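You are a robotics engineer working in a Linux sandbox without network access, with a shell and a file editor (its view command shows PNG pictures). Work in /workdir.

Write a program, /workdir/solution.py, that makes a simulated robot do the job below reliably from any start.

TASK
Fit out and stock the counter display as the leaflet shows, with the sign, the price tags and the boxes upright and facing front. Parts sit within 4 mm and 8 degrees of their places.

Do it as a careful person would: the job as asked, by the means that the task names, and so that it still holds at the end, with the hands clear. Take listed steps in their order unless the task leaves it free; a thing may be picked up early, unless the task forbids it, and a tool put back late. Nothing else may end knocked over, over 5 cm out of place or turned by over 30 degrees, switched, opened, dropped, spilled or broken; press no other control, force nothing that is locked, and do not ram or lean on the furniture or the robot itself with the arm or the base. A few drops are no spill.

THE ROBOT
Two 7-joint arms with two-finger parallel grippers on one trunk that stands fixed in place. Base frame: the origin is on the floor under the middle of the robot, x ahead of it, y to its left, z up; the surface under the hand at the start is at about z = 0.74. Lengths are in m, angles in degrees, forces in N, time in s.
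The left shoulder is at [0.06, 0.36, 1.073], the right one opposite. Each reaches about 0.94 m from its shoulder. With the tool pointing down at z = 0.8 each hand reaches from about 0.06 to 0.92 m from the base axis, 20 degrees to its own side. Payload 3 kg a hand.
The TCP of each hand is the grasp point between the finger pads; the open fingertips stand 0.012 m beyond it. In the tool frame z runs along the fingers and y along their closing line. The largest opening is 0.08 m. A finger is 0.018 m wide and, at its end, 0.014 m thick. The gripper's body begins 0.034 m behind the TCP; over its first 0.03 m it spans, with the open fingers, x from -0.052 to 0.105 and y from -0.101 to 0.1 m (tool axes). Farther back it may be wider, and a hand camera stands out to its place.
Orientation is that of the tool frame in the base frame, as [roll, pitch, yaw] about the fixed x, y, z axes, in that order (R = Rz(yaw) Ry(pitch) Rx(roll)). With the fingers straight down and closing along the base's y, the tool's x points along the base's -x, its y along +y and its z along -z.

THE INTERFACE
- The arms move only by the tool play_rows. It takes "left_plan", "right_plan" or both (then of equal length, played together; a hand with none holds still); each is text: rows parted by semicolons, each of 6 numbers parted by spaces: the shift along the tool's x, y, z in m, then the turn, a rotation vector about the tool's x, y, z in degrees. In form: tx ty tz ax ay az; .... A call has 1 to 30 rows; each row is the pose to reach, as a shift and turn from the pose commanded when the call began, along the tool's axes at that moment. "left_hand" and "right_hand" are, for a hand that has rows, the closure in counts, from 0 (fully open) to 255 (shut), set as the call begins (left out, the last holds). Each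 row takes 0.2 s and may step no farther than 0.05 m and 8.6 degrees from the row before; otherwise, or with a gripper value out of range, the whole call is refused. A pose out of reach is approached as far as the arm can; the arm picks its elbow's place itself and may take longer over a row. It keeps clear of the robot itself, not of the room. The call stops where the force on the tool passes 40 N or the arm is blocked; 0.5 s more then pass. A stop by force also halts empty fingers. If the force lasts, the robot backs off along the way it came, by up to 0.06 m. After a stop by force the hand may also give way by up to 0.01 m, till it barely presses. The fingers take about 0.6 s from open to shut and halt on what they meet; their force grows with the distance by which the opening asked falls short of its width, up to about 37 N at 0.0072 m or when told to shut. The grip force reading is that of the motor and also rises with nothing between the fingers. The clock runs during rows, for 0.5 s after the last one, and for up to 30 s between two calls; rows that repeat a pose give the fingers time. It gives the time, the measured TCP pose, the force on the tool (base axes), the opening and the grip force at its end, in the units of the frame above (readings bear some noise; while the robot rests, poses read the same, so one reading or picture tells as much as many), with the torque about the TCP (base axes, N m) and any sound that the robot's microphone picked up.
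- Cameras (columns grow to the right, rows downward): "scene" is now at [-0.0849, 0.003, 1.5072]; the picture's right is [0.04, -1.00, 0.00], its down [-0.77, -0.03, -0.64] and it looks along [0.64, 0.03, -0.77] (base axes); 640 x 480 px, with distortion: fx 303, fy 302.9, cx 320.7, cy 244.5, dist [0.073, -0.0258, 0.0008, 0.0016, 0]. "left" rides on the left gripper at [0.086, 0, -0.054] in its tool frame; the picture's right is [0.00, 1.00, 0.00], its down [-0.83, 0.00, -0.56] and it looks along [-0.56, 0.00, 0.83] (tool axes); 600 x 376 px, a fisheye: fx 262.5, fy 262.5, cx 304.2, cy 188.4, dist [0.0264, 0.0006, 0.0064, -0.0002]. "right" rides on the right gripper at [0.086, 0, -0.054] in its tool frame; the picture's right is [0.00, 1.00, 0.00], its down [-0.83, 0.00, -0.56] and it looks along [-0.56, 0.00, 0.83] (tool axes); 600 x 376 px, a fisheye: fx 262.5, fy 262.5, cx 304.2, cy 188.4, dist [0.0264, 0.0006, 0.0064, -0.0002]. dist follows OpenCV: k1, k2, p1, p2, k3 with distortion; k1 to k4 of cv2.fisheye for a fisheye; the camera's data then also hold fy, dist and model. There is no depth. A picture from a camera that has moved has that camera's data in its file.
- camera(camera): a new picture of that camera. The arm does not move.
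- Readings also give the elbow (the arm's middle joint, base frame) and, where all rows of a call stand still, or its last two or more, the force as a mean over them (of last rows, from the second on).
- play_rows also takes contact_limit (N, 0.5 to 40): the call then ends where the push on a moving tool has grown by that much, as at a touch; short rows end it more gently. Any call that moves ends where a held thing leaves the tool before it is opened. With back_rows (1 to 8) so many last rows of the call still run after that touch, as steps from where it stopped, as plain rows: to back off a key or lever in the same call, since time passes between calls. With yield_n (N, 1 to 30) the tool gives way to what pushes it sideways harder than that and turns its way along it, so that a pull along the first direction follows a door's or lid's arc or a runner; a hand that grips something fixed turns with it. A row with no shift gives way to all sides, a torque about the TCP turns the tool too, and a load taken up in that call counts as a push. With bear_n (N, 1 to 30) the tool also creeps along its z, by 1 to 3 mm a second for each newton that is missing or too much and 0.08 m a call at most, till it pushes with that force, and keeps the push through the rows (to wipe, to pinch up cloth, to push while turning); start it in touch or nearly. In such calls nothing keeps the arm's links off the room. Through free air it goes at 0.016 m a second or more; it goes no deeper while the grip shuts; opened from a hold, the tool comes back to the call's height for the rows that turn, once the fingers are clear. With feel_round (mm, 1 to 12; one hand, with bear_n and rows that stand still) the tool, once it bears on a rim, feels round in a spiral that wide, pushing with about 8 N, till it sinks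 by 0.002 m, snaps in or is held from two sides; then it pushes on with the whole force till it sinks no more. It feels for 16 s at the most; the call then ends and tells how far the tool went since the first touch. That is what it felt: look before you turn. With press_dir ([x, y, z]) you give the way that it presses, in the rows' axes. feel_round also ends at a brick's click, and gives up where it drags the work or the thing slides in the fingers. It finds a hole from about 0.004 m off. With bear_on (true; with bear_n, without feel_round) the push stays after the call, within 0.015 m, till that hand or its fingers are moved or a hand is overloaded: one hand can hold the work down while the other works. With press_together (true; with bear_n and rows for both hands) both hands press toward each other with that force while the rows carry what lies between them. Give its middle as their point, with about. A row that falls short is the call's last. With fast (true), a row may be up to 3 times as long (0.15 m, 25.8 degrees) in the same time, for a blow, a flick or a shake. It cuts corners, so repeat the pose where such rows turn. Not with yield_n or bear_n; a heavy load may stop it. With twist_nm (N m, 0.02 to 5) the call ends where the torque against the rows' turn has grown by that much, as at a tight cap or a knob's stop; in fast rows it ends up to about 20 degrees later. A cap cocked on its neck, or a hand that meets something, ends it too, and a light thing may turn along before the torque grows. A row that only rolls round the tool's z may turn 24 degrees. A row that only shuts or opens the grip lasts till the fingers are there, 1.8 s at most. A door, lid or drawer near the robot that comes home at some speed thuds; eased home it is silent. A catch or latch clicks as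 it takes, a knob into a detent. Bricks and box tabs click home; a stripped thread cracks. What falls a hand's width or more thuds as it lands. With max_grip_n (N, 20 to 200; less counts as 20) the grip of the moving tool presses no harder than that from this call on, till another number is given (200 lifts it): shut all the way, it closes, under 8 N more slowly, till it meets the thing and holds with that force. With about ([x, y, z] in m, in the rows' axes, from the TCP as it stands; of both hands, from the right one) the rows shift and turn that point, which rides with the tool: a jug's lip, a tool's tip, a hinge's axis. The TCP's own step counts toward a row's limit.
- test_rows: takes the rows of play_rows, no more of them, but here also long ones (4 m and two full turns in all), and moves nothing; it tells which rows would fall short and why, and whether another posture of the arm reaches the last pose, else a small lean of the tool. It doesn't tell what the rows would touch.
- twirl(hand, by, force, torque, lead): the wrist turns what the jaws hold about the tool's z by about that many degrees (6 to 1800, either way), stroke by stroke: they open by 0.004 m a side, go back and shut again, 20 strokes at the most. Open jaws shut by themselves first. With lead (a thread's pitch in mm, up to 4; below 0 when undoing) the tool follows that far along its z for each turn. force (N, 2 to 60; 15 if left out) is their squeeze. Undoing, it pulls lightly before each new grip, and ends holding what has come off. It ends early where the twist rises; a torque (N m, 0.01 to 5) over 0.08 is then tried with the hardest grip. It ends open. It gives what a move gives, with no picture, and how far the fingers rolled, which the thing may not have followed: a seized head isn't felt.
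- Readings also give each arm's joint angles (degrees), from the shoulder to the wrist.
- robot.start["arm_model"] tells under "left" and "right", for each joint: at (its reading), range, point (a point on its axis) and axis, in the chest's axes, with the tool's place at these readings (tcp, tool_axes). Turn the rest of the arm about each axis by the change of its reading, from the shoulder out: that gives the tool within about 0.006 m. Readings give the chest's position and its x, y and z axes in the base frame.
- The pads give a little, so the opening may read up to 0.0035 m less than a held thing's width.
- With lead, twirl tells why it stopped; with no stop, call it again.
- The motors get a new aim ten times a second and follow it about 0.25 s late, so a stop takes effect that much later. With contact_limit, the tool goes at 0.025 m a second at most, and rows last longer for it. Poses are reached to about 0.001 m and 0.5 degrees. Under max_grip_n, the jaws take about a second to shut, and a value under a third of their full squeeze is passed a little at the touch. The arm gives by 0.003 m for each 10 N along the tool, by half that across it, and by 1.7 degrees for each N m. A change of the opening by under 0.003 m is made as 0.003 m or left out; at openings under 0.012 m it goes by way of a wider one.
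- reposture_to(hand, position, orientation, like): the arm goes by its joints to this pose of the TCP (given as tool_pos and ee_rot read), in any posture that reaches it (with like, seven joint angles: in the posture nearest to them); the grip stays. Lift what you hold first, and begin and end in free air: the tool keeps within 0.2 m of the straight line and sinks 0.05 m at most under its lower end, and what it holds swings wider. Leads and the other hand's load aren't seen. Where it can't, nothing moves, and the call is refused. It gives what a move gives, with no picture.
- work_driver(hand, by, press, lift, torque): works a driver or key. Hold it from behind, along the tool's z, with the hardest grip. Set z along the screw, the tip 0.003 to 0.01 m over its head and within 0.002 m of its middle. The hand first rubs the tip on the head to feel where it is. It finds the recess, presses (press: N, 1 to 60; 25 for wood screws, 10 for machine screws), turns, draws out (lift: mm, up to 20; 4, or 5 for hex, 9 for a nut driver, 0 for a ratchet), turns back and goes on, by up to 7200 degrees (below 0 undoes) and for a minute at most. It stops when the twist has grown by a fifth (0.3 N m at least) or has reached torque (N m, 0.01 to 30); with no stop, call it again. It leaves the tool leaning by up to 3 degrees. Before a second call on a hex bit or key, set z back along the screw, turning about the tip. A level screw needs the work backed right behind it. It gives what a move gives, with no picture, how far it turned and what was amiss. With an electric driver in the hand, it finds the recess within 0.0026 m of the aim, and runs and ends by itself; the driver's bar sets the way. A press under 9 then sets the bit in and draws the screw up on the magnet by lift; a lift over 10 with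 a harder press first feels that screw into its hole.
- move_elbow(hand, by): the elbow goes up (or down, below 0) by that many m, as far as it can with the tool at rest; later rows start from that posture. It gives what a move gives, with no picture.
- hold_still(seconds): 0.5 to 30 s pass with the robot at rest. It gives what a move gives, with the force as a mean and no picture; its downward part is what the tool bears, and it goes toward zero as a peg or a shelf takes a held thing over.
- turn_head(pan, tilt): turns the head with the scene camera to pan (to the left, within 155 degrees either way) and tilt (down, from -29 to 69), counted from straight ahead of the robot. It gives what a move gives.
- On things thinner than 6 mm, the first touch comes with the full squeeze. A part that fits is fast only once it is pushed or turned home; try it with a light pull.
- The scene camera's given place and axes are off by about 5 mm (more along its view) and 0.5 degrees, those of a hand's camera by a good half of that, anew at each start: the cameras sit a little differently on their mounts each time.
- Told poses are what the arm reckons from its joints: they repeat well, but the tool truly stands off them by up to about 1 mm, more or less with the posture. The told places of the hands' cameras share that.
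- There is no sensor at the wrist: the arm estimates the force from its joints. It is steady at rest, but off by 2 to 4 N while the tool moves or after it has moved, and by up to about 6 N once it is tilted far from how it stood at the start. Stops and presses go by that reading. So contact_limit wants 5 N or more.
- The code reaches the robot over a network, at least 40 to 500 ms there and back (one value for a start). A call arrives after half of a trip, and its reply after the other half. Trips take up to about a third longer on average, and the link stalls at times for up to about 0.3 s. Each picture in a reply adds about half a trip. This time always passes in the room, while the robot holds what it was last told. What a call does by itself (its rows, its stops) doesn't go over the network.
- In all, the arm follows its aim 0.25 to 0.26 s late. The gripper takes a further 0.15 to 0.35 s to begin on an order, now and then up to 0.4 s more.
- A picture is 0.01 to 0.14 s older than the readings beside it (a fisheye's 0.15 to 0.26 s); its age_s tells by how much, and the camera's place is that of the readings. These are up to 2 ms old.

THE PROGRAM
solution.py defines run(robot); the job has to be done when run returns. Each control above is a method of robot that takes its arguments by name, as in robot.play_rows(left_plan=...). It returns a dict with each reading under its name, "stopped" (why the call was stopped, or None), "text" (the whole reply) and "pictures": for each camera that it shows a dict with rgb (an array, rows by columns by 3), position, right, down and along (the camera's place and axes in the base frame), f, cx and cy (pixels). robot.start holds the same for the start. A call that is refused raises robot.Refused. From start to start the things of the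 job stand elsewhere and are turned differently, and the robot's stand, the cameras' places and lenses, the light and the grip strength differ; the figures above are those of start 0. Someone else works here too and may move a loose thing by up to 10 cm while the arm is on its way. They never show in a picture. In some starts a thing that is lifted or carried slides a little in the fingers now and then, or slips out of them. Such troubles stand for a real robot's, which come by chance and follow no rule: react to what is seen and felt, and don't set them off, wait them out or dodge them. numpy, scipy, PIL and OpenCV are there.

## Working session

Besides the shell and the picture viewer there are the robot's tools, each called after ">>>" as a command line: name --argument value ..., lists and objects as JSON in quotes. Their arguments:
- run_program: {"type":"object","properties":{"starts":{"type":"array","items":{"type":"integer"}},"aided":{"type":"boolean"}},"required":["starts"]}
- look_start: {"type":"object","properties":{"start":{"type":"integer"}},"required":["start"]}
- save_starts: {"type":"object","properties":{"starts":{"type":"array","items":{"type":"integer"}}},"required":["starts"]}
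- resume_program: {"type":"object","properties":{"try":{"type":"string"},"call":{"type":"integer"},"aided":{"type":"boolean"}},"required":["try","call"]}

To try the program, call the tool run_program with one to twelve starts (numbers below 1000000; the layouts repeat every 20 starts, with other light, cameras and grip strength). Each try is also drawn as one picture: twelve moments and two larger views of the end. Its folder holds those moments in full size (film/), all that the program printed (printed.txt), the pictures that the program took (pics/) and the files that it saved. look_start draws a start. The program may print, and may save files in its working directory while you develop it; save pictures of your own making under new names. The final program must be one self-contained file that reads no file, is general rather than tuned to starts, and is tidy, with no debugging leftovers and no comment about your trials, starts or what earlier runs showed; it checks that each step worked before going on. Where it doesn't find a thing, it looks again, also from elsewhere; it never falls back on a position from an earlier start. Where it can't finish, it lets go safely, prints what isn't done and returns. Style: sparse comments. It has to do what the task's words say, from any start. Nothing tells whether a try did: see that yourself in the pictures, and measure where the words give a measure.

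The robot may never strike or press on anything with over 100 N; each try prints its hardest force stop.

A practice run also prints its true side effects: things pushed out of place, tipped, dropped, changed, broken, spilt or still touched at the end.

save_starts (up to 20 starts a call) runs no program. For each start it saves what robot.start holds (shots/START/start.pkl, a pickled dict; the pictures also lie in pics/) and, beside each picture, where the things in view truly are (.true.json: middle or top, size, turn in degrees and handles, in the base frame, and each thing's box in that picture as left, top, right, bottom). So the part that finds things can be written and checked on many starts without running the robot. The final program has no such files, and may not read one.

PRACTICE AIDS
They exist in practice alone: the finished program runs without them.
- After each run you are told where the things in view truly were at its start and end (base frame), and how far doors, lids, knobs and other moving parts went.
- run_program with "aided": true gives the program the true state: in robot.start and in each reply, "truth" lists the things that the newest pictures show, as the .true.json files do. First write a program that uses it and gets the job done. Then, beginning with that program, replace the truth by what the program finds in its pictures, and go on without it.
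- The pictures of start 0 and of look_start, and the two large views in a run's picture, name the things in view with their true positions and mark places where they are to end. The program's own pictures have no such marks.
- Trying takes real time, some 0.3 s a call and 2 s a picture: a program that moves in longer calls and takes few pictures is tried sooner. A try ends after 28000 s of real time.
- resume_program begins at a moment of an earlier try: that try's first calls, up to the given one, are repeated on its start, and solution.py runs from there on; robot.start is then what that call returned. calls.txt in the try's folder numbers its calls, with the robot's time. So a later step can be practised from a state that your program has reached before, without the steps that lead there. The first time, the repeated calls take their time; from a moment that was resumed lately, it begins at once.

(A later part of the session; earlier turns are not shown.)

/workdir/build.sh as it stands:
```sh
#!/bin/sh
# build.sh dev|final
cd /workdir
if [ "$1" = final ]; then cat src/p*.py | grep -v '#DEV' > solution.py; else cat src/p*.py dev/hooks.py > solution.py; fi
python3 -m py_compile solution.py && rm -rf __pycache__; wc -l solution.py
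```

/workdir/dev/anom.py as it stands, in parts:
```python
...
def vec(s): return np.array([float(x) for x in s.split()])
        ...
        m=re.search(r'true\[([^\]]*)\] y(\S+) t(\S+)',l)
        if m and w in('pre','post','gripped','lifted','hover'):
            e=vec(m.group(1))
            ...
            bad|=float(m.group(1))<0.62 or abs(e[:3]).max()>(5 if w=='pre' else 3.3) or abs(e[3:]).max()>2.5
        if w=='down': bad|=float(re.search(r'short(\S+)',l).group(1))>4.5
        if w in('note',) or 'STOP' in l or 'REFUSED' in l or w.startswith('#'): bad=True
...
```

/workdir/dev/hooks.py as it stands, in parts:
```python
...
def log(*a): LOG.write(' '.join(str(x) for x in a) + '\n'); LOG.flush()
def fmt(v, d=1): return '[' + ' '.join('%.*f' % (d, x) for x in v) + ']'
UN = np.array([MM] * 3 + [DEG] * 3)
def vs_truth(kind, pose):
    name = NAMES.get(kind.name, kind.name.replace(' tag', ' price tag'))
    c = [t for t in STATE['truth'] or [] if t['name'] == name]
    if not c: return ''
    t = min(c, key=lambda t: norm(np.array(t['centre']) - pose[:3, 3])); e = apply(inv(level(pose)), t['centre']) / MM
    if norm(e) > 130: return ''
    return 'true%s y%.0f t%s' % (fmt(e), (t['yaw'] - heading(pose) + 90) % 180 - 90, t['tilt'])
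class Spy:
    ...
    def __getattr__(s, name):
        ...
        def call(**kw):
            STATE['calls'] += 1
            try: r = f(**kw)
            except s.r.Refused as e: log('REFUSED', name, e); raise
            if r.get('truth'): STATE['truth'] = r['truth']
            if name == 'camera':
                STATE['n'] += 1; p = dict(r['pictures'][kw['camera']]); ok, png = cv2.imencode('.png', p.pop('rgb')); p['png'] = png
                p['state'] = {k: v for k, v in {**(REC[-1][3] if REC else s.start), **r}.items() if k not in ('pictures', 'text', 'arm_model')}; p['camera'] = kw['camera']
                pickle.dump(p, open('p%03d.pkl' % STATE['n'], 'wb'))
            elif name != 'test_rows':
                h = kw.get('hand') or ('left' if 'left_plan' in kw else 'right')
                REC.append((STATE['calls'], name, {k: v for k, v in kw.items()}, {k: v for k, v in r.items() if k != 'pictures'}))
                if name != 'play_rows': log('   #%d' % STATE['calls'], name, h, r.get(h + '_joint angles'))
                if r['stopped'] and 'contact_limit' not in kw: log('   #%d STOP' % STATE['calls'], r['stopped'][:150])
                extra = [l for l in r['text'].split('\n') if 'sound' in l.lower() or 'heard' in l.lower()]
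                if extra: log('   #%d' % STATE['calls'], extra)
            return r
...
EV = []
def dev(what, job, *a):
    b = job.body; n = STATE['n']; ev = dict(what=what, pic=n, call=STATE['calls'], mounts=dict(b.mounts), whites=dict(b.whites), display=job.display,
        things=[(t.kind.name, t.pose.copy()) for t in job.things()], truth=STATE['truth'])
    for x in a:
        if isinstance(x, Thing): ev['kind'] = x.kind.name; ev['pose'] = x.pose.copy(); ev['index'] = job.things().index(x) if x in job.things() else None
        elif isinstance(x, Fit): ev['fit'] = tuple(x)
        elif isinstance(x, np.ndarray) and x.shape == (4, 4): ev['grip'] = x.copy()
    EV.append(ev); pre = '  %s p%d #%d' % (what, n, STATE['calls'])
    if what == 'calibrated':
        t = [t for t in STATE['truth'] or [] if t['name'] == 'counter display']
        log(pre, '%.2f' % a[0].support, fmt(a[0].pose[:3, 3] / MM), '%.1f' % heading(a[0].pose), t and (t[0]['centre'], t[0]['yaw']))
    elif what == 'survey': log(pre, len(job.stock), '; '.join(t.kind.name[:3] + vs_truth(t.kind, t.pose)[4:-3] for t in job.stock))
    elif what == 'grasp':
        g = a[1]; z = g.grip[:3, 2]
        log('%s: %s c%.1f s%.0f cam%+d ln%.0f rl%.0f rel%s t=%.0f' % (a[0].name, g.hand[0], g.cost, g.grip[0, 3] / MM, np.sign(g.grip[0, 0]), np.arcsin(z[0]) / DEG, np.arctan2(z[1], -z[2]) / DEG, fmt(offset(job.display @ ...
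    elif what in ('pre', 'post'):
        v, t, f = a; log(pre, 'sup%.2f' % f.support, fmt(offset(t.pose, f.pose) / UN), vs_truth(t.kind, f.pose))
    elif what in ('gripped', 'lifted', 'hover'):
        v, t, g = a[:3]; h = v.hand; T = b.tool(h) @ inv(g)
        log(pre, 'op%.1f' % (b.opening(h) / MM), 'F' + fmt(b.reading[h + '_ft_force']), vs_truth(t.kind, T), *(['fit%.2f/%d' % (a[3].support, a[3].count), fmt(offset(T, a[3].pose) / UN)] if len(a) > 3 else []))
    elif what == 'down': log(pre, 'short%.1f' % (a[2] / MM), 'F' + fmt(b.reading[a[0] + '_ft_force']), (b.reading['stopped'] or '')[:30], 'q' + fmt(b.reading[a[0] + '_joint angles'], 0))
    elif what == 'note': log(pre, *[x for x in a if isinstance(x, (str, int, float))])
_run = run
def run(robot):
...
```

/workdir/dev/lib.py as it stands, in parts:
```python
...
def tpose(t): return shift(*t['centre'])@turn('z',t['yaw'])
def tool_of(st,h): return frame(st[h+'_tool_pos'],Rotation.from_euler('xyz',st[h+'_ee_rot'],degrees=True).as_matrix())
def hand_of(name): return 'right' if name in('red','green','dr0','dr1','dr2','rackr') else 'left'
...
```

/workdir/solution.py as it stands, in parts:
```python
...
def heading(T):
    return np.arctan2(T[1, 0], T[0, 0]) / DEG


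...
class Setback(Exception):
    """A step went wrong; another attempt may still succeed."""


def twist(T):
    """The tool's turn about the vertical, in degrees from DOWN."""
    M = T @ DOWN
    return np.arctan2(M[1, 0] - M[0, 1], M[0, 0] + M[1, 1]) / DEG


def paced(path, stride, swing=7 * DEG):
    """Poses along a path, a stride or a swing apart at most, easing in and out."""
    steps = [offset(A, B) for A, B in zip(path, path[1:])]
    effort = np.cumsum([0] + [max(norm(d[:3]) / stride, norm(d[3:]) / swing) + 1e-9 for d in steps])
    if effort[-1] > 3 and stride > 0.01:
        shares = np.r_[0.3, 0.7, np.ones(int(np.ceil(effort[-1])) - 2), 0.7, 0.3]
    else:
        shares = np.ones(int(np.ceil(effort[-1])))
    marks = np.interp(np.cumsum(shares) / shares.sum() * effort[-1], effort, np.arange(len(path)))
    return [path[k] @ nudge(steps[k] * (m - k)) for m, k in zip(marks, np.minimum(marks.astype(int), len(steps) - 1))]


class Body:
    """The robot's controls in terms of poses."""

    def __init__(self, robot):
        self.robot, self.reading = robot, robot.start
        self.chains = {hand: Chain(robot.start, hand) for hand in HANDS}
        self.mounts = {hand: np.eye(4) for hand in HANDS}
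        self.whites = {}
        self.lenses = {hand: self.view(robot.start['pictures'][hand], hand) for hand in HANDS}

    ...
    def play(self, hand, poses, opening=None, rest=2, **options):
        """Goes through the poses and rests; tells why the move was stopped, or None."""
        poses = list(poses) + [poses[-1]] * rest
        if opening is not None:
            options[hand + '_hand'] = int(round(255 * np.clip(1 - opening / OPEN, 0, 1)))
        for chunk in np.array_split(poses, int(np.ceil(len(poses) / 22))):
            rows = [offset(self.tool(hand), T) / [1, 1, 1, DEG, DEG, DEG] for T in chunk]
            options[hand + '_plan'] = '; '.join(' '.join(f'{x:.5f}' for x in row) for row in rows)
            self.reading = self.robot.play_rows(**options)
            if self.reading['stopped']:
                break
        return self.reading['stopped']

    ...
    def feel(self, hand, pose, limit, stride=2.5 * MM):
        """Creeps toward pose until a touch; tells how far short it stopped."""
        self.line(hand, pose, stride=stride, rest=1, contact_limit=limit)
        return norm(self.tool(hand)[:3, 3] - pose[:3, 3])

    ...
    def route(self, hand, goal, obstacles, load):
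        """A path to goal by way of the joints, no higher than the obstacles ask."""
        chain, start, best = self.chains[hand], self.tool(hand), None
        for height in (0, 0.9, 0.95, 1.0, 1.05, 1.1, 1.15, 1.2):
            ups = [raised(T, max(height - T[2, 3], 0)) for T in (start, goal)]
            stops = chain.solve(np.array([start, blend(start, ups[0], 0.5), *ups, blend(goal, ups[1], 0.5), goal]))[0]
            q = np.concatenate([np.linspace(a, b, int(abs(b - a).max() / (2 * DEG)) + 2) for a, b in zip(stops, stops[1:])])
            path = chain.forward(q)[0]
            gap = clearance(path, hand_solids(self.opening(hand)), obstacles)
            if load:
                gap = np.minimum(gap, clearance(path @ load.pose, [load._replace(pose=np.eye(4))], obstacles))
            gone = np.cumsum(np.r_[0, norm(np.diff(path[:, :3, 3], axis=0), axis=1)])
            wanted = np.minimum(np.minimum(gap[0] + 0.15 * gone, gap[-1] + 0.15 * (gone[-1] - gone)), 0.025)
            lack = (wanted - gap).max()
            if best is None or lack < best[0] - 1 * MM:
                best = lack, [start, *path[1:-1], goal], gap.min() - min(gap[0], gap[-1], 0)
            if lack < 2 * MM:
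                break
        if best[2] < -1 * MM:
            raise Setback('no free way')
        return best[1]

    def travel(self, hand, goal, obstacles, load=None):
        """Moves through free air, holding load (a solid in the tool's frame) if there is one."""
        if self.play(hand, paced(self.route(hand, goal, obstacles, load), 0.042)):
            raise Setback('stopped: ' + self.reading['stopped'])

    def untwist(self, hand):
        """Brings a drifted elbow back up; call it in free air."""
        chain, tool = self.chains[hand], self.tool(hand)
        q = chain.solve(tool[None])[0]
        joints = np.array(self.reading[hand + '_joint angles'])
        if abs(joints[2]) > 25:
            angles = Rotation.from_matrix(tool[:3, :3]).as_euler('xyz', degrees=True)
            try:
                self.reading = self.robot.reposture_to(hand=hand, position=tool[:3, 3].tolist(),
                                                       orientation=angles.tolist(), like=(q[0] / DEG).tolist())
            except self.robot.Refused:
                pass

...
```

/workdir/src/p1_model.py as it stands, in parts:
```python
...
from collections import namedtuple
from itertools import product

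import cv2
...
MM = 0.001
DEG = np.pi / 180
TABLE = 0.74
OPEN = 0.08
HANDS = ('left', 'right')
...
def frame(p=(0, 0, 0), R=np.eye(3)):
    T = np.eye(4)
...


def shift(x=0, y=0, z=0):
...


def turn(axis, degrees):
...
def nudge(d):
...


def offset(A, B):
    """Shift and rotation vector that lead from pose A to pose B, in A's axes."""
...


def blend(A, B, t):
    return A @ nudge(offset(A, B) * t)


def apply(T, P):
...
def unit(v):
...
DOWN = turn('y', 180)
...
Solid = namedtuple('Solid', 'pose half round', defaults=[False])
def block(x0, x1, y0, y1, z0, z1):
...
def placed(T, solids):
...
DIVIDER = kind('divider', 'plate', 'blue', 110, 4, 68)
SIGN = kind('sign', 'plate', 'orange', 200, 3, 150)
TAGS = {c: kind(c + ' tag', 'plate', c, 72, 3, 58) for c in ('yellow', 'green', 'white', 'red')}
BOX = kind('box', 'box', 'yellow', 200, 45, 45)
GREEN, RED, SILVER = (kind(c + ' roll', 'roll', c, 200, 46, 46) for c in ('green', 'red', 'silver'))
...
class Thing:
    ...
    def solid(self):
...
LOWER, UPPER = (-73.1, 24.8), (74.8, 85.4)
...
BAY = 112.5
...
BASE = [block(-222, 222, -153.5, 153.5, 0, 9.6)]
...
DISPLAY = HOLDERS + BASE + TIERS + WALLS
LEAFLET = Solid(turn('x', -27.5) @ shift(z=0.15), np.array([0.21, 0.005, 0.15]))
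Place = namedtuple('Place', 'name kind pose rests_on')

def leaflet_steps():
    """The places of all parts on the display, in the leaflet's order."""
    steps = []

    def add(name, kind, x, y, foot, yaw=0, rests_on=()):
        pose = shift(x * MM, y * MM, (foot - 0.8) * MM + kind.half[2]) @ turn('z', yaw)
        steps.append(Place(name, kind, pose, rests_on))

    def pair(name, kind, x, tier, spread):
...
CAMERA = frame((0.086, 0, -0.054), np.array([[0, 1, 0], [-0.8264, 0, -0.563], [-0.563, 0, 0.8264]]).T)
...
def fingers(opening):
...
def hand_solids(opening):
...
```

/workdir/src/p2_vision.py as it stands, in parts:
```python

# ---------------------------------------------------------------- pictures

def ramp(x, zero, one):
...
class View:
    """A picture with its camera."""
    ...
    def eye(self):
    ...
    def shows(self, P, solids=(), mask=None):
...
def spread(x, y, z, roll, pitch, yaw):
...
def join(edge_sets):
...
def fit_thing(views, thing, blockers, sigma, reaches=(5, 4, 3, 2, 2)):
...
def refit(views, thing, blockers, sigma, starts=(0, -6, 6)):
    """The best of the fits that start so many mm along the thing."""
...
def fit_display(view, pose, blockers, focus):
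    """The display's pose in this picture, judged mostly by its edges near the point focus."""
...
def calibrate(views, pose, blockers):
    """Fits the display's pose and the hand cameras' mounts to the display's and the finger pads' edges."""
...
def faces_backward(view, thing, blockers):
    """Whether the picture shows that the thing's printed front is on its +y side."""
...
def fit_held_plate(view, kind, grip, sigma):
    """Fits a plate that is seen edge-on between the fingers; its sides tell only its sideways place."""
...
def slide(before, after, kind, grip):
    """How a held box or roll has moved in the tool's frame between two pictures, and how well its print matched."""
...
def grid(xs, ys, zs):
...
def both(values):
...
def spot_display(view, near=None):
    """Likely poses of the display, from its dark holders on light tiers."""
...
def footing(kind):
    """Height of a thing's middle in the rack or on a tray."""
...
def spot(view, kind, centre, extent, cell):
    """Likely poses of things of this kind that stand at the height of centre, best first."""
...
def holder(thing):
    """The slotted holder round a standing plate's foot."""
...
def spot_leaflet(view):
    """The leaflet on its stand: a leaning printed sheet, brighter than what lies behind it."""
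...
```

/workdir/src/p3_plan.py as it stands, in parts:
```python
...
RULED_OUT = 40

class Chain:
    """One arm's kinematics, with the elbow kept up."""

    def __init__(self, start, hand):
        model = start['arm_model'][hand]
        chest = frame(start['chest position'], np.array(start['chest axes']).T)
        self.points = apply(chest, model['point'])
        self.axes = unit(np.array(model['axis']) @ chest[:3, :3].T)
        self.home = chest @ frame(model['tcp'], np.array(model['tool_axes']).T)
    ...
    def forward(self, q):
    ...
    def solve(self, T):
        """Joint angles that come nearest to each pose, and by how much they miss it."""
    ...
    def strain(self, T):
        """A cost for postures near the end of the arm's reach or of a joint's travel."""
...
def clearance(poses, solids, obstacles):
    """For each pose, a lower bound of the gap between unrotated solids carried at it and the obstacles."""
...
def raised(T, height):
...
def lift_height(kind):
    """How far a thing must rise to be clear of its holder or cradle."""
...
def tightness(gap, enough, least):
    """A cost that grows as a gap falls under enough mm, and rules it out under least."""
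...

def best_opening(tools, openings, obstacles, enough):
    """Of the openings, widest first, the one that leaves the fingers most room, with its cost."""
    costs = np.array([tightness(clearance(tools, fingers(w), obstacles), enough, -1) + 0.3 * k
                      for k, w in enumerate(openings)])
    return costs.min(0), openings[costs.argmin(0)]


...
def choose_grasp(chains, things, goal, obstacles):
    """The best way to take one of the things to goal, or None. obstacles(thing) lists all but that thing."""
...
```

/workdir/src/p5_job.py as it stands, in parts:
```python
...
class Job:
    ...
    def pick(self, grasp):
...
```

```bash
cd /workdir && cp -r src tmp/src_draft && cat > src/p4_body.py <<'EOF'


# ---------------------------------------------------------------- moving and looking

class Setback(Exception):
    """A step went wrong; another attempt may still succeed."""


def twist(T):
    """The tool's turn about the vertical, in degrees from DOWN."""
    M = T @ DOWN
    return np.arctan2(M[1, 0] - M[0, 1], M[0, 0] + M[1, 1]) / DEG


def paced(path, stride, swing=7 * DEG):
    """Poses along a path, a stride or a swing apart at most, easing in and out."""
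    steps = [offset(A, B) for A, B in zip(path, path[1:])]
    effort = np.cumsum([0] + [max(norm(d[:3]) / stride, norm(d[3:]) / swing) + 1e-9 for d in steps])
    if effort[-1] > 3 and stride > 0.01:
        shares = np.r_[0.3, 0.7, np.ones(int(np.ceil(effort[-1])) - 2), 0.7, 0.3]
    else:
        shares = np.ones(int(np.ceil(effort[-1])))
    marks = np.interp(np.cumsum(shares) / shares.sum() * effort[-1], effort, np.arange(len(path)))
    return [path[k] @ nudge(steps[k] * (m - k)) for m, k in zip(marks, np.minimum(marks.astype(int), len(steps) - 1))]


class Body:
    """The robot's controls in terms of poses."""

    def __init__(self, robot):
        self.robot, self.reading = robot, robot.start
        self.chains = {hand: Chain(robot.start, hand) for hand in HANDS}
        self.mounts = {hand: np.eye(4) for hand in HANDS}
        self.biases = {hand: np.zeros(3) for hand in HANDS}
        self.whites = {}
        self.lenses = {hand: View(robot.start['pictures'][hand], hand=hand, opening=OPEN) for hand in HANDS}

    def call(self, control, **arguments):
        try:
            self.reading = {**self.reading, **getattr(self.robot, control)(**arguments)}
        except self.robot.Refused as refusal:
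            raise Setback(f'{control} was refused ({refusal})')
        return self.reading

    def tool(self, hand):
        """The tool's pose, in agreement with the told place of its camera."""
        R = Rotation.from_euler('xyz', self.reading[hand + '_ee_rot'], degrees=True).as_matrix()
        return frame(self.reading[hand + '_tool_pos'] + self.biases[hand], R)

    def opening(self, hand):
        return self.reading[hand + '_opening']

    def look(self, camera):
        picture = self.call('camera', camera=camera)['pictures'][camera]
        if camera == 'scene':
            return View(picture)
        view = View(picture, self.mounts[camera], self.whites.get(camera), camera, self.opening(camera))
        self.biases[camera] += 0.4 * (view.tool - self.tool(camera))[:3, 3].clip(-1.5 * MM, 1.5 * MM)
        return view

    def play(self, hand, poses, opening=None, rest=2, **options):
        """Goes through the poses and rests; tells why the move was stopped, or None."""
        poses = list(poses) + [poses[-1]] * rest
        if opening is not None:
            options[hand + '_hand'] = int(round(255 * np.clip(1 - opening / OPEN, 0, 1)))
        for chunk in np.array_split(poses, int(np.ceil(len(poses) / 22))):
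            rows = [offset(self.tool(hand), T) / [1, 1, 1, DEG, DEG, DEG] for T in chunk]
            options[hand + '_plan'] = '; '.join(' '.join(f'{x:.5f}' for x in row) for row in rows)
            if self.call('play_rows', **options)['stopped']:
                break
        return self.reading['stopped']

    def follow(self, hand, path, stride):
        if self.play(hand, paced(path, stride)):
            raise Setback(self.reading['stopped'])

    def line(self, hand, *poses, stride=0.01):
        self.follow(hand, [self.tool(hand), *poses], stride)

    def settle(self, hand, pose):
        for _ in range(3):
            if not differ(self.tool(hand), pose, 0.35, 0.2):
                break
            self.line(hand, pose)

    def feel(self, hand, pose, limit, stride=2.5 * MM):
        """Creeps toward pose until a touch; tells how far short it stopped."""
        self.play(hand, paced([self.tool(hand), pose], stride), rest=1, contact_limit=limit)
        return norm(self.tool(hand)[:3, 3] - pose[:3, 3])

    def grip(self, hand, opening):
        self.play(hand, [self.tool(hand)], opening, rest=5)

    def reaches(self, hand, pose):
        return self.chains[hand].strain(pose[None])[0] < RULED_OUT

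    def route(self, hand, goal, obstacles, load):
        """A path to goal by way of the joints, no higher than the obstacles ask."""
        chain, start, best = self.chains[hand], self.tool(hand), None
        for height in (0, 0.9, 0.95, 1.0, 1.05, 1.1, 1.15, 1.2):
            ups = [raised(T, max(height - T[2, 3], 0)) for T in (start, goal)]
            stops = chain.solve(np.array([start, blend(start, ups[0], 0.5), *ups, blend(goal, ups[1], 0.5), goal]))[0]
            q = np.concatenate([np.linspace(a, b, int(abs(b - a).max() / (2 * DEG)) + 2) for a, b in zip(stops, stops[1:])])
            path = chain.forward(q)[0]
            gap = clearance(path, hand_solids(self.opening(hand)), obstacles)
            if load:
                gap = np.minimum(gap, clearance(path @ load.pose, [load._replace(pose=np.eye(4))], obstacles))
            gone = np.cumsum(np.r_[0, norm(np.diff(path[:, :3, 3], axis=0), axis=1)])
            wanted = np.minimum(np.minimum(gap[0] + 0.15 * gone, gap[-1] + 0.15 * (gone[-1] - gone)), 0.025)
            lack = (wanted - gap).max()
            if best is None or lack < best[0] - 1 * MM:
                best = lack, [start, *path[1:-1], goal], gap.min() - min(gap[0], gap[-1], 0)
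            if lack < 2 * MM:
                break
        if best[2] < -1 * MM:
            raise Setback('there is no free way')
        return best[1]

    def travel(self, hand, goal, obstacles, load=None):
        """Moves through free air, holding load (a solid in the tool's frame) if there is one."""
        self.follow(hand, self.route(hand, goal, obstacles, load), 0.042)

    def untwist(self, hand):
        """Brings a drifted elbow back up; call it in free air."""
        if abs(self.reading[hand + '_joint angles'][2]) > 25:
            like = self.chains[hand].solve(self.tool(hand)[None])[0][0] / DEG
            with suppress(Setback):
                self.call('reposture_to', hand=hand, position=list(self.reading[hand + '_tool_pos']),
                          orientation=list(self.reading[hand + '_ee_rot']), like=like.tolist())

    def vantages(self, hand, centre, points, distance, yaw, asides, obstacles, shun):
        """Tool poses from which the camera sees the points, preferably not from the eye shun, as (cost, pose)."""
        poses, costs = [], []
        for dyaw, tilt, slant, aside, far in product([0, 180] + both([25, 50, 90, 135]), (0, 15, -15, -30),
                                                     (23, 35), asides, (1, 1.3)):
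            T = turn('z', yaw + dyaw) @ turn('y', tilt) @ DOWN
            ray = unit(np.array([-np.sin(slant * DEG), aside, np.cos(slant * DEG)]))
            poses.append(shift(*centre) @ T @ shift(*(-far * distance * ray - CAMERA[:3, 3])))
            costs.append(abs(dyaw) / 60 + abs(tilt) / 20 + (slant - 23) / 20 + 3 * (far - 1) + 0.5 * asides.index(aside))
        poses = np.array(poses)
        costs = costs + self.chains[hand].strain(poses) + tightness(clearance(poses, hand_solids(OPEN), obstacles), 50, 20)
        if shun is not None:
            costs += 6 * ramp(norm((poses @ CAMERA)[:, :3, 3] - shun, axis=1), 0.12, 0.04)
        lens, found = self.lenses[hand], []
        for k in np.argsort(costs)[:40]:
            if costs[k] < min([RULED_OUT] + [cost for cost, _ in found]):
                lens.pose = poses[k] @ CAMERA
                found.append((costs[k] + 10 * (1 - lens.shows(points, obstacles).mean()), poses[k]))
        return found
EOF
cat > src/p5_room.py <<'EOF'


# ---------------------------------------------------------------- what is where

PARK = {'left': shift(0.32, 0.62, 1.15) @ DOWN, 'right': shift(0.32, -0.62, 1.15) @ DOWN}
TABLE_TOP = block(0, 2000, -1500, 1500, 700, 748)
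RASTER = grid((400, 680), (0, 250, -250, 500, -500), [TABLE / MM + 30])
GROUPS = ((RED,), (GREEN,), (SILVER,), (BOX,), (SIGN, DIVIDER, *TAGS.values()))


def rim_points(thing):
    a, b, c = np.array(thing.kind.half) / MM
    return apply(thing.pose, grid(np.linspace(-a, a, 5), both([b + 1]), [12 if thing.kind.form == 'roll' else c + 1]))


def overlap(a, b):
    return clearance(a.pose[None], [Solid(np.eye(4), np.array(a.kind.half) * [0.9, 0.6, 0.6])], [b.solid])[0] < 0


class Room:
    """What is known of the things on the table, and the ways to find out more."""

    def __init__(self, body, kit):
        self.body, self.kit = body, kit
        self.display, self.fixtures, self.things = None, [TABLE_TOP], []

    def obstacles(self, but=None):
        display = [] if self.display is None else placed(self.display, DISPLAY)
        return self.fixtures + display + [t.solid for t in self.things if t is not but]

    def blockers(self, thing):
        return self.obstacles(thing) + (holder(thing) if thing.kind.form == 'plate' else [])

    def missing(self, kind):
        return self.kit.count(kind) - sum(t.kind == kind for t in self.things)

    def on_display(self, thing):
        return (abs(apply(inv(self.display), thing.pose[:3, 3]))[:2] < BASE[0].half[:2]).all()

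    def park(self, hand):
        if differ(self.body.tool(hand), PARK[hand], 20, 10):
            self.body.travel(hand, PARK[hand], self.obstacles())
            self.body.untwist(hand)

    def go(self, hand, pose):
        self.park(HANDS[1 - HANDS.index(hand)])
        self.body.travel(hand, pose, self.obstacles())

    def overviews(self):
        """Pictures of the table from the head, with the hands out of the way."""
        for pan in (0, 25, -25):
            for hand in HANDS:
                self.park(hand)
            self.body.call('turn_head', pan=pan, tilt=50)
            yield self.body.look('scene')

    def look_at(self, centre, points, distance, hands=HANDS, yaw=0, asides=(0,), shun=None):
        body = self.body
        choices = [(cost + 2 * norm(centre - body.chains[hand].points[0]), hand, pose) for hand in hands
                   for cost, pose in body.vantages(hand, centre, points, distance, yaw, asides, self.obstacles(), shun)]
        if not choices:
            raise Setback('there is no place to look from')
        _, hand, pose = min(choices, key=lambda c: c[0])
        self.go(hand, pose)
        body.untwist(hand)
        if body.opening(hand) < OPEN - 4 * MM:
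            body.grip(hand, OPEN)
        return body.look(hand)

    def look_closely(self, thing, hand, yaw, shun=None):
        """A picture of one thing from above and, unless it is a roll, a little from its front."""
        front = np.sign((turn('z', yaw) @ DOWN)[:3, 1] @ thing.pose[:3, 1]) or 1
        asides = {'plate': (0.4, -0.4), 'box': (0.5, -0.5), 'roll': (0, 0.3, -0.3)}[thing.kind.form]
        top = raised(thing.pose, thing.kind.half[2] * 0.7)[:3, 3]
        distance = 0.155 + 0.7 * thing.kind.half[0]
        return self.look_at(top, rim_points(thing), distance, [hand], yaw, [a * front for a in asides], shun)

    def survey(self):
        scene = next(self.overviews())
        for _, pose in spot_leaflet(scene)[:1]:
            self.fixtures += placed(pose, [LEAFLET._replace(half=LEAFLET.half + 0.015)])
        for kind in (SIGN, DIVIDER, BOX, SILVER, RED, GREEN):
            self.things += self.glimpse(scene, kind)[:self.missing(kind)]
        self.find_display(scene)
        for kinds in GROUPS:
            rough = [t for t in self.things if t.kind in kinds]
            if rough:
                centre = np.mean([t.pose[:3, 3] for t in rough], 0) - np.array([0.03, 0, 0.02]) * (SIGN in kinds)
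                view = self.look_at(centre, np.concatenate([rim_points(t) for t in rough]), 0.33)
                self.things = [t for t in self.things if t not in rough]
                for kind in kinds:
                    self.detect(view, kind, centre, 0.28)
        dev('survey', self)  #DEV
        for kind in sum(GROUPS[::-1], ()):
            while self.missing(kind) and self.search(kind):
                pass

    def find_display(self, *scenes):
        """Measures the display, and with it the hand cameras; what stands on it moves along with it."""
        riders = [] if self.display is None else [(t, inv(self.display) @ t.pose) for t in self.things if self.on_display(t)]
        points = grid((-220, -110, 0, 110, 220), (-150, 0, 150), [120])

        def assume(pose):
            self.display = pose
            for thing, seat in riders:
                thing.pose = pose @ seat

        for scene in chain(scenes, self.overviews()):
            for _, rough in spot_display(scene)[:2]:
                assume(rough)
                views = [self.look_at(apply(rough, (0, 0, 0.05)), apply(rough, points), 0.31, [hand], side * yaw)
                         for hand, side in zip(HANDS, (1, -1)) for yaw in (20, -45, -110)]
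                for _, pose in spot_display(views[1], rough)[:1]:
                    assume(pose)
                fit, mounts = calibrate(views, self.display, [t.solid for t in self.things])
                dev('calibrated', self, fit)  #DEV
                if fit.support > 0.5:
                    assume(fit.pose)
                    self.body.mounts = mounts
                    self.body.whites = {h: np.median([v.white for v in views if v.hand == h], 0) for h in HANDS}
                    return
        raise Setback('the display was not found')

    def glimpse(self, scene, kind):
        """Rough places of things of this kind that aren't known yet."""
        found = [Thing(kind, pose) for _, pose in spot(scene, kind, (0.55, 0, footing(kind)), 0.8, 4 * MM)]
        return [t for t in found if not any(other.kind == kind and overlap(t, other) for other in self.things)]

    def detect(self, view, kind, centre, extent):
        """Adds the missing things of this kind that the picture shows; tells whether there were any."""
        found, before = [], len(self.things)
        for score, pose in spot(view, kind, (*centre[:2], footing(kind)), extent, 2 * MM):
            thing = Thing(kind, pose)
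            fit = fit_thing([view], thing, self.blockers(thing), spread(10, 10, 0.3, 0, 0, 5))
            if fit.support > 0.55 and fit.count > 15:
                away = fit.pose[0, 1 if kind.form == 'plate' else 0] > 0
                found.append((score * fit.support, Thing(kind, fit.pose @ turn('z', 0 if away else 180))))
        for _, thing in sorted(found, key=lambda f: -f[0]):
            if self.missing(kind) and not any(overlap(thing, other) for other in self.things):
                self.things.append(thing)
        return len(self.things) > before

    def scan(self, kind, centre):
        with suppress(Setback):
            view = self.look_at(centre, centre + grid((-100, 0, 100), (-100, 0, 100), [40]), 0.3)
            dev('note', self, 'scan', kind.name, str(centre.round(2)))  #DEV
            return self.detect(view, kind, centre, 0.28)
        return False

    def search(self, kind, clues=()):
        """Looks from one place after another for a missing thing; tells whether it turned up."""
        glimpses = (t.pose[:3, 3] for scene in self.overviews() for t in self.glimpse(scene, kind)[:2])
        return any(self.scan(kind, centre) for centre in chain(clues, glimpses, RASTER))

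    def measure(self, thing, hand, yaw):
        """Corrects a thing's pose by a close look, or by two where one leaves doubt; tells whether it is there."""
        views, least = [self.look_closely(thing, hand, yaw)], 0.42 if thing.kind.form == 'roll' else 0.55
        fit = fit_thing(views, thing, self.blockers(thing), spread(4, 4, 0.5, 0, 0.5, 3))
        dev('measure', self, views[0], thing, fit)  #DEV
        if fit.support < least + 0.15 or fit.ends < 0.5 or differ(thing.pose, fit.pose, 2.8, 3):
            views.append(self.look_closely(thing, hand, yaw, views[0].eye))
            fit = refit(views, thing, self.blockers(thing), spread(6, 6, 2, 0, 2, 4))
            dev('again', self, views[1], thing, fit)  #DEV
        if fit.support < least or fit.ends < 0.4:
            return False
        thing.pose = fit.pose
        if thing.kind.form != 'roll' and thing.kind != DIVIDER:
            if any(faces_backward(view, thing, self.blockers(thing)) for view in views):
                dev('note', self, 'BACKWARD')  #DEV
                if thing.kind != BOX:  #DEV
                    thing.pose = thing.pose @ turn('z', 180)
        return True
EOF
cat > src/p6_job.py <<'EOF'


# ---------------------------------------------------------------- the job

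class Carry:
    """One thing, from the fingers' closing on it till they let go."""

    def __init__(self, room, grasp):
        self.room, self.body, self.grasp = room, room.body, grasp
        self.hand, self.thing, self.kind = grasp.hand, grasp.thing, grasp.thing.kind
        self.clear = lift_height(self.kind) + 8 * MM
        self.body.grip(self.hand, 0)
        self.grip = inv(self.thing.pose) @ self.body.tool(self.hand)
        self.grip[1, 3] = grasp.pick[1, 3]
        self.first_grip, self.first_view = self.grip, self.body.look(self.hand)
        dev('gripped', room, self.first_view, self.thing, self.grip)  #DEV

    @property
    def held(self):
        return self.body.opening(self.hand) > 0.8 * self.kind.half[1]

    @property
    def pose(self):
        return self.body.tool(self.hand) @ inv(self.grip)

    def watch(self):
        """Takes a picture and notes how the thing now sits in the fingers."""
        if not self.held:
            raise Setback('the fingers are empty')
        view = self.body.look(self.hand)
        if self.kind.form == 'plate':
            self.grip = fit_held_plate(view, self.kind, self.grip, spread(4, 1, 0.7, 0.3, 0.7, 0.3))
        else:
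            move, match = slide(self.first_view, view, self.kind, self.first_grip)
            dev('slide', self.room, move, match)  #DEV
            if match > 0.6 and differ(np.eye(4), move, 1.5, 1.5):
                self.grip = self.first_grip @ inv(move)
        dev('watch', self.room, view, self.thing, self.grip)  #DEV
        return view

    def lift(self):
        if not self.held or abs(self.body.opening(self.hand) - 2 * self.kind.half[1]) > 8 * MM:
            raise Setback('the fingers missed it')
        self.body.line(self.hand, raised(self.body.tool(self.hand), self.clear))
        self.watch()

    def hover(self, target, height):
        tool = raised(target @ self.grip, height)
        if differ(self.body.tool(self.hand), tool, 20, 10):
            load = self.thing.solid._replace(pose=inv(self.grip))
            self.body.travel(self.hand, tool, self.room.obstacles(self.thing), load)
        self.body.settle(self.hand, tool)

    def sight(self, target):
        """The target as it lies on the display in a new picture."""
        view, room = self.watch(), self.room
        ends = apply(target, np.outer((-1, 1), [self.kind.half[0], 0, 0]) - [0, 0, self.kind.half[2]])
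        blockers = [t.solid for t in room.things if t is not self.thing]
        blockers.append(Solid(self.pose, np.array(self.kind.half) + 2 * MM))
        fit = fit_display(view, room.display, blockers, ends[(ends @ view.tool[:3, 0]).argmax()])
        dev('sight', room, fit)  #DEV
        if fit.support < (0.42 if self.kind.form == 'plate' else 0.0):
            raise DisplayMoved('the display is not where it was')
        return fit.pose @ inv(room.display) @ target if self.kind.form == 'plate' else target

    def insert(self, target):
        """Lowers a plate into its slot."""
        rim = self.clear - 20 * MM
        self.hover(target, self.clear)
        aim = self.sight(target)
        for aside in (0, 0, 1.5, -1.5):
            self.hover(aim, rim + 6 * MM)
            aim = self.sight(target)
            self.hover(aim @ shift(y=aside * MM), rim + 6 * MM)
            seat = raised(aim @ shift(y=aside * MM) @ self.grip, -2 * MM)
            for limit in (10, 18):
                short = self.body.feel(self.hand, seat, limit)
                dev('down', self.room, self.hand, self.thing, short)  #DEV
                if short < 4.5 * MM:
                    break
            if short < rim - 3 * MM:
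                return
            self.body.line(self.hand, raised(self.body.tool(self.hand), 8 * MM))
        raise Setback('it does not go into its slot')

    def lay(self, target):
        """Lowers a box or roll onto its seat."""
        heights = [h for h in (80 * MM, 55 * MM) if self.body.reaches(self.hand, raised(target @ self.grip, h))]
        self.hover(target, max(heights + [self.clear]))
        self.sight(target)
        self.body.line(self.hand, raised(target @ self.grip, self.clear))
        self.hover(target, self.clear)
        short = self.body.feel(self.hand, raised(target @ self.grip, -0.5 * MM), 7, 4 * MM)
        dev('down', self.room, self.hand, self.thing, short)  #DEV
        if short > 6 * MM:
            raise Setback('something is in its way')

    def let_go(self, opening):
        self.body.grip(self.hand, opening)
        dev('open', self.room, self.hand, self.thing)  #DEV
        self.body.line(self.hand, withdrawn(self.body.tool(self.hand), self.kind, 35 * MM), stride=0.008)

    def put_back(self):
        """Returns the thing to where it came from."""
        if differ(self.pose, self.thing.pose, 5, 10):
            self.body.line(self.hand, raised(self.body.tool(self.hand), self.clear))
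            self.hover(self.thing.pose, self.clear)
            self.body.feel(self.hand, raised(self.thing.pose @ self.grip, -1 * MM), 14)
        self.let_go(self.grasp.wide)


class DisplayMoved(Setback):
    pass


def withdrawn(tool, kind, distance):
    return tool @ shift(z=-distance) if kind.form == 'roll' else raised(tool, distance)


class Job:
    def __init__(self, robot):
        self.steps, self.done = leaflet_steps(), {}
        self.body = Body(robot)
        self.room = Room(self.body, [place.kind for place in self.steps])

    def stock(self, kind):
        """The things to choose from; a stray one on the display comes first."""
        things = [t for t in self.room.things if t.kind == kind and t not in self.done.values()]
        return [t for t in things if self.room.on_display(t)] or things

    def plan(self, place):
        """A grasp and the move's goal: the place, or a free cradle where the other hand can take over."""
        room, chains, kind = self.room, self.body.chains, place.kind
        if not self.stock(kind) and not room.search(kind):
            raise Setback('it was not found')
        things, goal = self.stock(kind), room.display @ place.pose
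        grasp = choose_grasp(chains, things, goal, room.obstacles)
        cost = grasp.cost if grasp else RULED_OUT
        if cost > 13 and kind.form != 'plate' and not room.on_display(things[0]):
            for x in (-BAY, BAY):
                stopover = Thing(kind, room.display @ seat_pose(kind, x, LOWER[0] - 31, LOWER[1]))
                if not any(overlap(stopover, other) for other in room.things):
                    first = choose_grasp(chains, things, stopover.pose, room.obstacles)
                    second = first and choose_grasp(chains, [stopover], goal, lambda _: room.obstacles(first.thing))
                    if second and max(first.cost, second.cost) + 3 < cost:
                        return first, stopover.pose
        if not grasp:
            raise Setback('no hand can take it there')
        return grasp, goal

    def approach(self, place):
        """Brings the open fingers just over a thing for this place, once it is seen to be there."""
        room, body, grasp, doubted = self.room, self.body, None, False
        for _ in range(6):
            if not grasp:
                grasp, goal = self.plan(place)
                dev('grasp', room, place, grasp, goal)  #DEV
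            hand, thing, planned = grasp.hand, grasp.thing, grasp.thing.pose
            if not room.measure(thing, hand, twist(planned @ grasp.pick)):
                room.things.remove(thing)
                room.search(thing.kind, [planned[:3, 3]])
            if thing not in room.things or differ(planned, thing.pose, 6, 4):
                grasp, doubted = None, False
                continue
            above = withdrawn(thing.pose @ grasp.pick, thing.kind, thing.kind.half[2] - grasp.pick[2, 3] + 30 * MM)
            body.grip(hand, grasp.wide)
            room.go(hand, above)
            body.settle(hand, above)
            fit = fit_thing([body.look(hand)], thing, room.blockers(thing), spread(1.5, 2, 0.3, 0, 0, 1), (10, 7, 4, 3, 2))
            dev('near', room, None, thing, fit)  #DEV
            if doubted or (fit.support > 0.42 and fit.ends > 0.3 and not differ(thing.pose, fit.pose, 4, 3)):
                return grasp, goal
            doubted = True
        raise Setback('it is not where it was seen')

    def move(self, place):
        """Carries a thing toward this place; tells whether it arrived."""
        room, body = self.room, self.body
        grasp, goal = self.approach(place)
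        hand, thing = grasp.hand, grasp.thing
        above, tool = body.tool(hand), thing.pose @ grasp.pick
        if body.feel(hand, tool, 7, 4 * MM) > 3 * MM:
            body.line(hand, above)
            raise Setback('the fingers met something')
        body.settle(hand, tool)
        carry, target = Carry(room, grasp), grasp.release @ grasp.grip @ inv(grasp.pick)
        try:
            carry.lift()
            (carry.insert if thing.kind.form == 'plate' else carry.lay)(target)
        except Setback as setback:
            dev('note', room, 'CARRY', str(setback))  #DEV
            body.call('hold_still', seconds=1)
            if carry.held:
                carry.put_back()
            else:
                lost = carry.pose[:3, 3]
                carry.let_go(grasp.slack)
                room.things.remove(thing)
                room.search(thing.kind, [np.r_[lost[:2], footing(thing.kind)]])
            raise
        thing.pose = goal
        carry.let_go(grasp.slack)
        if not room.measure(thing, hand, twist(body.tool(hand))):
            room.things.remove(thing)
            room.search(thing.kind, [goal[:3, 3]])
            raise Setback('it is not where it was put')
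        if not misplaced(thing, room.display @ place.pose):
            self.done[place.name] = thing

    def fulfil(self, place):
        for _ in range(6):
            try:
                self.move(place)
            except Setback as setback:
                print(f'{place.name}: {setback}')
                dev('note', self.room, 'SETBACK', str(setback))  #DEV
                if isinstance(setback, DisplayMoved):
                    self.room.find_display()
            if place.name in self.done:
                return
        raise Setback(f'gave up on the {place.name}')

    def work(self):
        self.room.survey()
        for place in self.steps:
            self.fulfil(place)


def misplaced(thing, seat):
    error = abs(offset(seat, thing.pose))
    return error[:3].max() > 3.2 * MM or error[3:].max() > 5 * DEG


def run(robot):
    job = Job(robot)
    try:
        job.work()
    except Setback as setback:
        print('Stopping:', setback)
    for hand in HANDS:
        with suppress(Setback):
            job.room.park(hand)
    left = [place.name for place in job.steps if place.name not in job.done]
    print('Not done: ' + '; '.join(left) if left else 'The display is fitted out and stocked.')
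EOF
rm src/p5_job.py
python3 - <<'EOF'
import re
p='/workdir/src/p1_model.py'; s=open(p).read()
s=s.replace("from itertools import product\n","from contextlib import suppress\nfrom itertools import chain, product\n")
s=s.replace('''def blend(A, B, t):''','''def differ(A, B, mm, degrees):
    d = offset(A, B)
    return norm(d[:3]) > mm * MM or norm(d[3:]) > degrees * DEG


def blend(A, B, t):''')
s=s.replace('''def leaflet_steps():''','''def seat_pose(kind, x, y, foot):
    return shift(x * MM, y * MM, (foot - 0.8) * MM + kind.half[2])


def leaflet_steps():''')
s=s.replace('''        pose = shift(x * MM, y * MM, (foot - 0.8) * MM + kind.half[2]) @ turn('z', yaw)
        steps.append(Place(name, kind, pose, rests_on))''','''        steps.append(Place(name, kind, seat_pose(kind, x, y, foot) @ turn('z', yaw), rests_on))''')
open(p,'w').write(s)
# avoid shadowing itertools.chain
for p in ('/workdir/src/p3_plan.py','/workdir/src/p4_body.py','/workdir/src/p5_room.py','/workdir/src/p6_job.py'):
    s=open(p).read()
    s=s.replace('class Chain','class Arm').replace('Chain(','Arm(')
    s=re.sub(r'\bchains\b','arms',s)
    s=re.sub(r'\bchain\b(?!\()','arm',s)
    open(p,'w').write(s)
EOF
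grep -n "chain" src/*.py; sed -i 's/Chain(/Arm(/' tmp/t11.py; grep -n "self.hand\b" src/p2_vision.py
```

```text
src/p1_model.py:4:from itertools import chain, product
src/p5_room.py:108:        for scene in chain(scenes, self.overviews()):
src/p5_room.py:153:        return any(self.scan(kind, centre) for centre in chain(clues, glimpses, RASTER))
32:        self.hand, self.opening = hand, opening
```

```bash
cd /workdir && python3 - <<'EOF'
p='/workdir/src/p6_job.py'; s=open(p).read()
a=s.index("    def put_back(self):"); b=s.index("class DisplayMoved")
s=s[:a]+'''    def put_back(self):
        """Returns the thing to where it came from, or else sets it down where it is."""
        if differ(self.pose, self.thing.pose, 2, 10):
            with suppress(Setback):
                self.body.line(self.hand, raised(self.body.tool(self.hand), self.clear))
                self.hover(self.thing.pose, self.clear)
            self.body.feel(self.hand, raised(self.body.tool(self.hand), footing(self.kind) - 2 * MM - self.pose[2, 3]), 12)
        self.let_go(self.grasp.wide)


'''+s[b:]
a=s.index("        thing.pose = goal\n"); b=s.index("    def work(self):")
s=s[:a]+'''        thing.pose, self.hand = goal, hand
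        carry.let_go(grasp.slack)

    def filled(self, place, tolerance):
        """Looks whether a thing sits well in this place."""
        room, seat = self.room, self.room.display @ place.pose
        for thing in self.stock(place.kind):
            if overlap(thing, Thing(place.kind, seat)):
                if not room.confirm(thing, self.hand, twist(self.body.tool(self.hand))):
                    raise Setback('it is not where it was put')
                error = abs(offset(seat, thing.pose))
                if error[:3].max() < tolerance and error[3:].max() < 5 * DEG:
                    self.done[place.name] = thing
                    return True
                dev('note', room, 'MISPLACED', fmt(offset(seat, thing.pose) / UN))  #DEV
        return False

    def fulfil(self, place):
        for attempt in range(8):
            try:
                if self.filled(place, (3.2 if attempt < 3 else 4) * MM):
                    return
                self.move(place)
            except Setback as setback:
                print(f'{place.name}: {setback}')
                dev('note', self.room, 'SETBACK', str(setback))  #DEV
                if isinstance(setback, DisplayMoved):
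                    self.room.find_display()
        raise Setback(f'gave up on the {place.name}')

'''+s[b:]
a=s.index("def misplaced("); b=s.index("def run(robot)")
s=s[:a]+s[b:]
s=s.replace('''            if not room.measure(thing, hand, twist(planned @ grasp.pick)):
                room.things.remove(thing)
                room.search(thing.kind, [planned[:3, 3]])
            if thing not in room.things or differ(planned, thing.pose, 6, 4):
''','''            if not room.confirm(thing, hand, twist(planned @ grasp.pick)) or differ(planned, thing.pose, 6, 4):
''')
s=s.replace('''                lost = carry.pose[:3, 3]
                carry.let_go(grasp.slack)
                room.things.remove(thing)
                room.search(thing.kind, [np.r_[lost[:2], footing(thing.kind)]])
''','''                lost = carry.pose
                carry.let_go(grasp.slack)
                room.recover(thing, lost)
''')
s=s.replace("self.steps, self.done = leaflet_steps(), {}","self.steps, self.done, self.hand = leaflet_steps(), {}, HANDS[0]")
s=s.replace('"""Carries a thing toward this place; tells whether it arrived."""','"""Carries a thing to this place, or to a stopover on the way."""')
open(p,'w').write(s)
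p='/workdir/src/p5_room.py'; s=open(p).read()
s=s.replace('''    def measure(self, thing, hand, yaw):
        """Corrects''','''    def recover(self, thing, last_seen):
        self.things.remove(thing)
        self.search(thing.kind, [np.r_[last_seen[:2, 3], footing(thing.kind)]])

    def confirm(self, thing, hand, yaw):
        """Corrects''')
s=s.replace('''fit.ends < 0.4:
            return False''','''fit.ends < 0.4:
            self.recover(thing, thing.pose)
            return False''')
open(p,'w').write(s)

p='/workdir/dev/hooks.py'; s=open(p).read()
a=s.index("def dev(what"); b=s.index("_run = run")
s=s[:a]+'''def dev(what, room, *a):
    b = room.body; n = STATE['n']; ev = dict(what=what, pic=n, call=STATE['calls'], mounts=dict(b.mounts), whites=dict(b.whites), display=room.display,
        things=[(t.kind.name, t.pose.copy()) for t in room.things], truth=STATE['truth'])
    for x in a:
        if isinstance(x, Thing): ev['kind'] = x.kind.name; ev['pose'] = x.pose.copy(); ev['index'] = room.things.index(x) if x in room.things else None
        elif isinstance(x, Fit): ev['fit'] = tuple(x)
        elif isinstance(x, np.ndarray) and x.shape == (4, 4): ev['grip'] = x.copy()
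    if what == 'measure' and room.on_display(a[1]): what = ev['what'] = 'post'
    elif what == 'measure': what = ev['what'] = 'pre'
    EV.append(ev); pre = '  %s p%d #%d' % (what, n, STATE['calls'])
    if what == 'calibrated':
        t = [t for t in STATE['truth'] or [] if t['name'] == 'counter display']
        log(pre, '%.2f' % a[0].support, fmt(a[0].pose[:3, 3] / MM), '%.1f' % heading(a[0].pose), t and (t[0]['centre'], t[0]['yaw']))
    elif what == 'survey': log(pre, len(room.things), '; '.join(t.kind.name[:3] + vs_truth(t.kind, t.pose)[4:-3] for t in room.things))
    elif what == 'grasp':
        g = a[1]; z = g.grip[:3, 2]; ev['grasp'] = tuple(g._replace(thing=room.things.index(g.thing))); ev['place'] = a[0].name
        log('%s: %s c%.1f s%.0f cam%+d ln%.0f rl%.0f rel%s t=%.0f' % (a[0].name, g.hand[0], g.cost, g.grip[0, 3] / MM, np.sign(g.grip[0, 0]), np.arcsin(z[0]) / DEG, np.arctan2(z[1], -z[2]) / DEG, fmt(offset(room.display @ a[0].pose, g.release)[1:3] / MM, 0), b.reading['t']))
    elif what in ('pre', 'post', 'again', 'near'):
        v, t, f = a; log(pre, 'sup%.2f' % f.support, fmt(offset(t.pose, f.pose) / UN), 'e%.2f' % f.ends, vs_truth(t.kind, f.pose))
    elif what in ('gripped', 'watch'):
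        v, t, g = a[:3]; h = v.hand; T = b.tool(h) @ inv(g)
        if what == 'gripped': STATE['g0'] = g.copy()
        log(pre, 'op%.1f' % (b.opening(h) / MM), 'F' + fmt(b.reading[h + '_ft_force']), vs_truth(t.kind, T), 'd' + fmt(offset(inv(STATE['g0']), inv(g)) / UN))
    elif what == 'slide': log(pre, 'm%.2f' % a[1], fmt((offset(np.eye(4), a[0]) / UN)[[0, 2, 4]]))
    elif what == 'sight': log(pre, 'sup%.2f/%d' % (a[0].support, a[0].count), fmt((offset(room.display, a[0].pose) / UN)[[0, 1, 2, 5]]))
    elif what == 'down': log(pre, 'short%.1f' % (a[2] / MM), 'F' + fmt(b.reading[a[0] + '_ft_force']), (b.reading['stopped'] or '')[:30], 'q' + fmt(b.reading[a[0] + '_joint angles'], 0))
    elif what == 'note': log(pre, *[x for x in a if isinstance(x, (str, int, float))])
'''+s[b:]
s=s.replace("if name != 'play_rows': log(","if name not in ('play_rows', 'turn_head'): log(")
s=s.replace("r['stopped'][:150]","r['stopped'][:250]")
open(p,'w').write(s)

p='/workdir/dev/anom.py'; s=open(p).read()
s=s.replace("w in('pre','post','gripped','lifted','hover')","w in('pre','post','gripped','watch')")
s=s.replace("        if w=='down':","""        if w=='again': bad=True
        if w=='near':
            m=re.search(r'sup(\\S+) \\[([^\\]]*)\\] e(\\S+)',l); e=vec(m.group(2)); bad|=float(m.group(1))<0.42 or float(m.group(3))<0.3 or np.linalg.norm(e[:3])>4
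        if w=='slide':
            m=re.search(r' m(\\S+) \\[([^\\]]*)\\]',l); bad|=abs(vec(m.group(2))).max()>3 and float(m.group(1))>0.6
        if w=='watch': bad|=abs(vec(re.search(r' d\\[([^\\]]*)\\]',l).group(1))).max()>3.5
        if w=='sight': bad|=float(re.search(r'sup([\\d.]+)',l).group(1))<0.4
        if w=='down':""")
open(p,'w').write(s)
EOF
./build.sh dev && python3 -m pyflakes solution.py 2>&1 | head
```

```text
1509 solution.py
python3.13: No module named pyflakes
```

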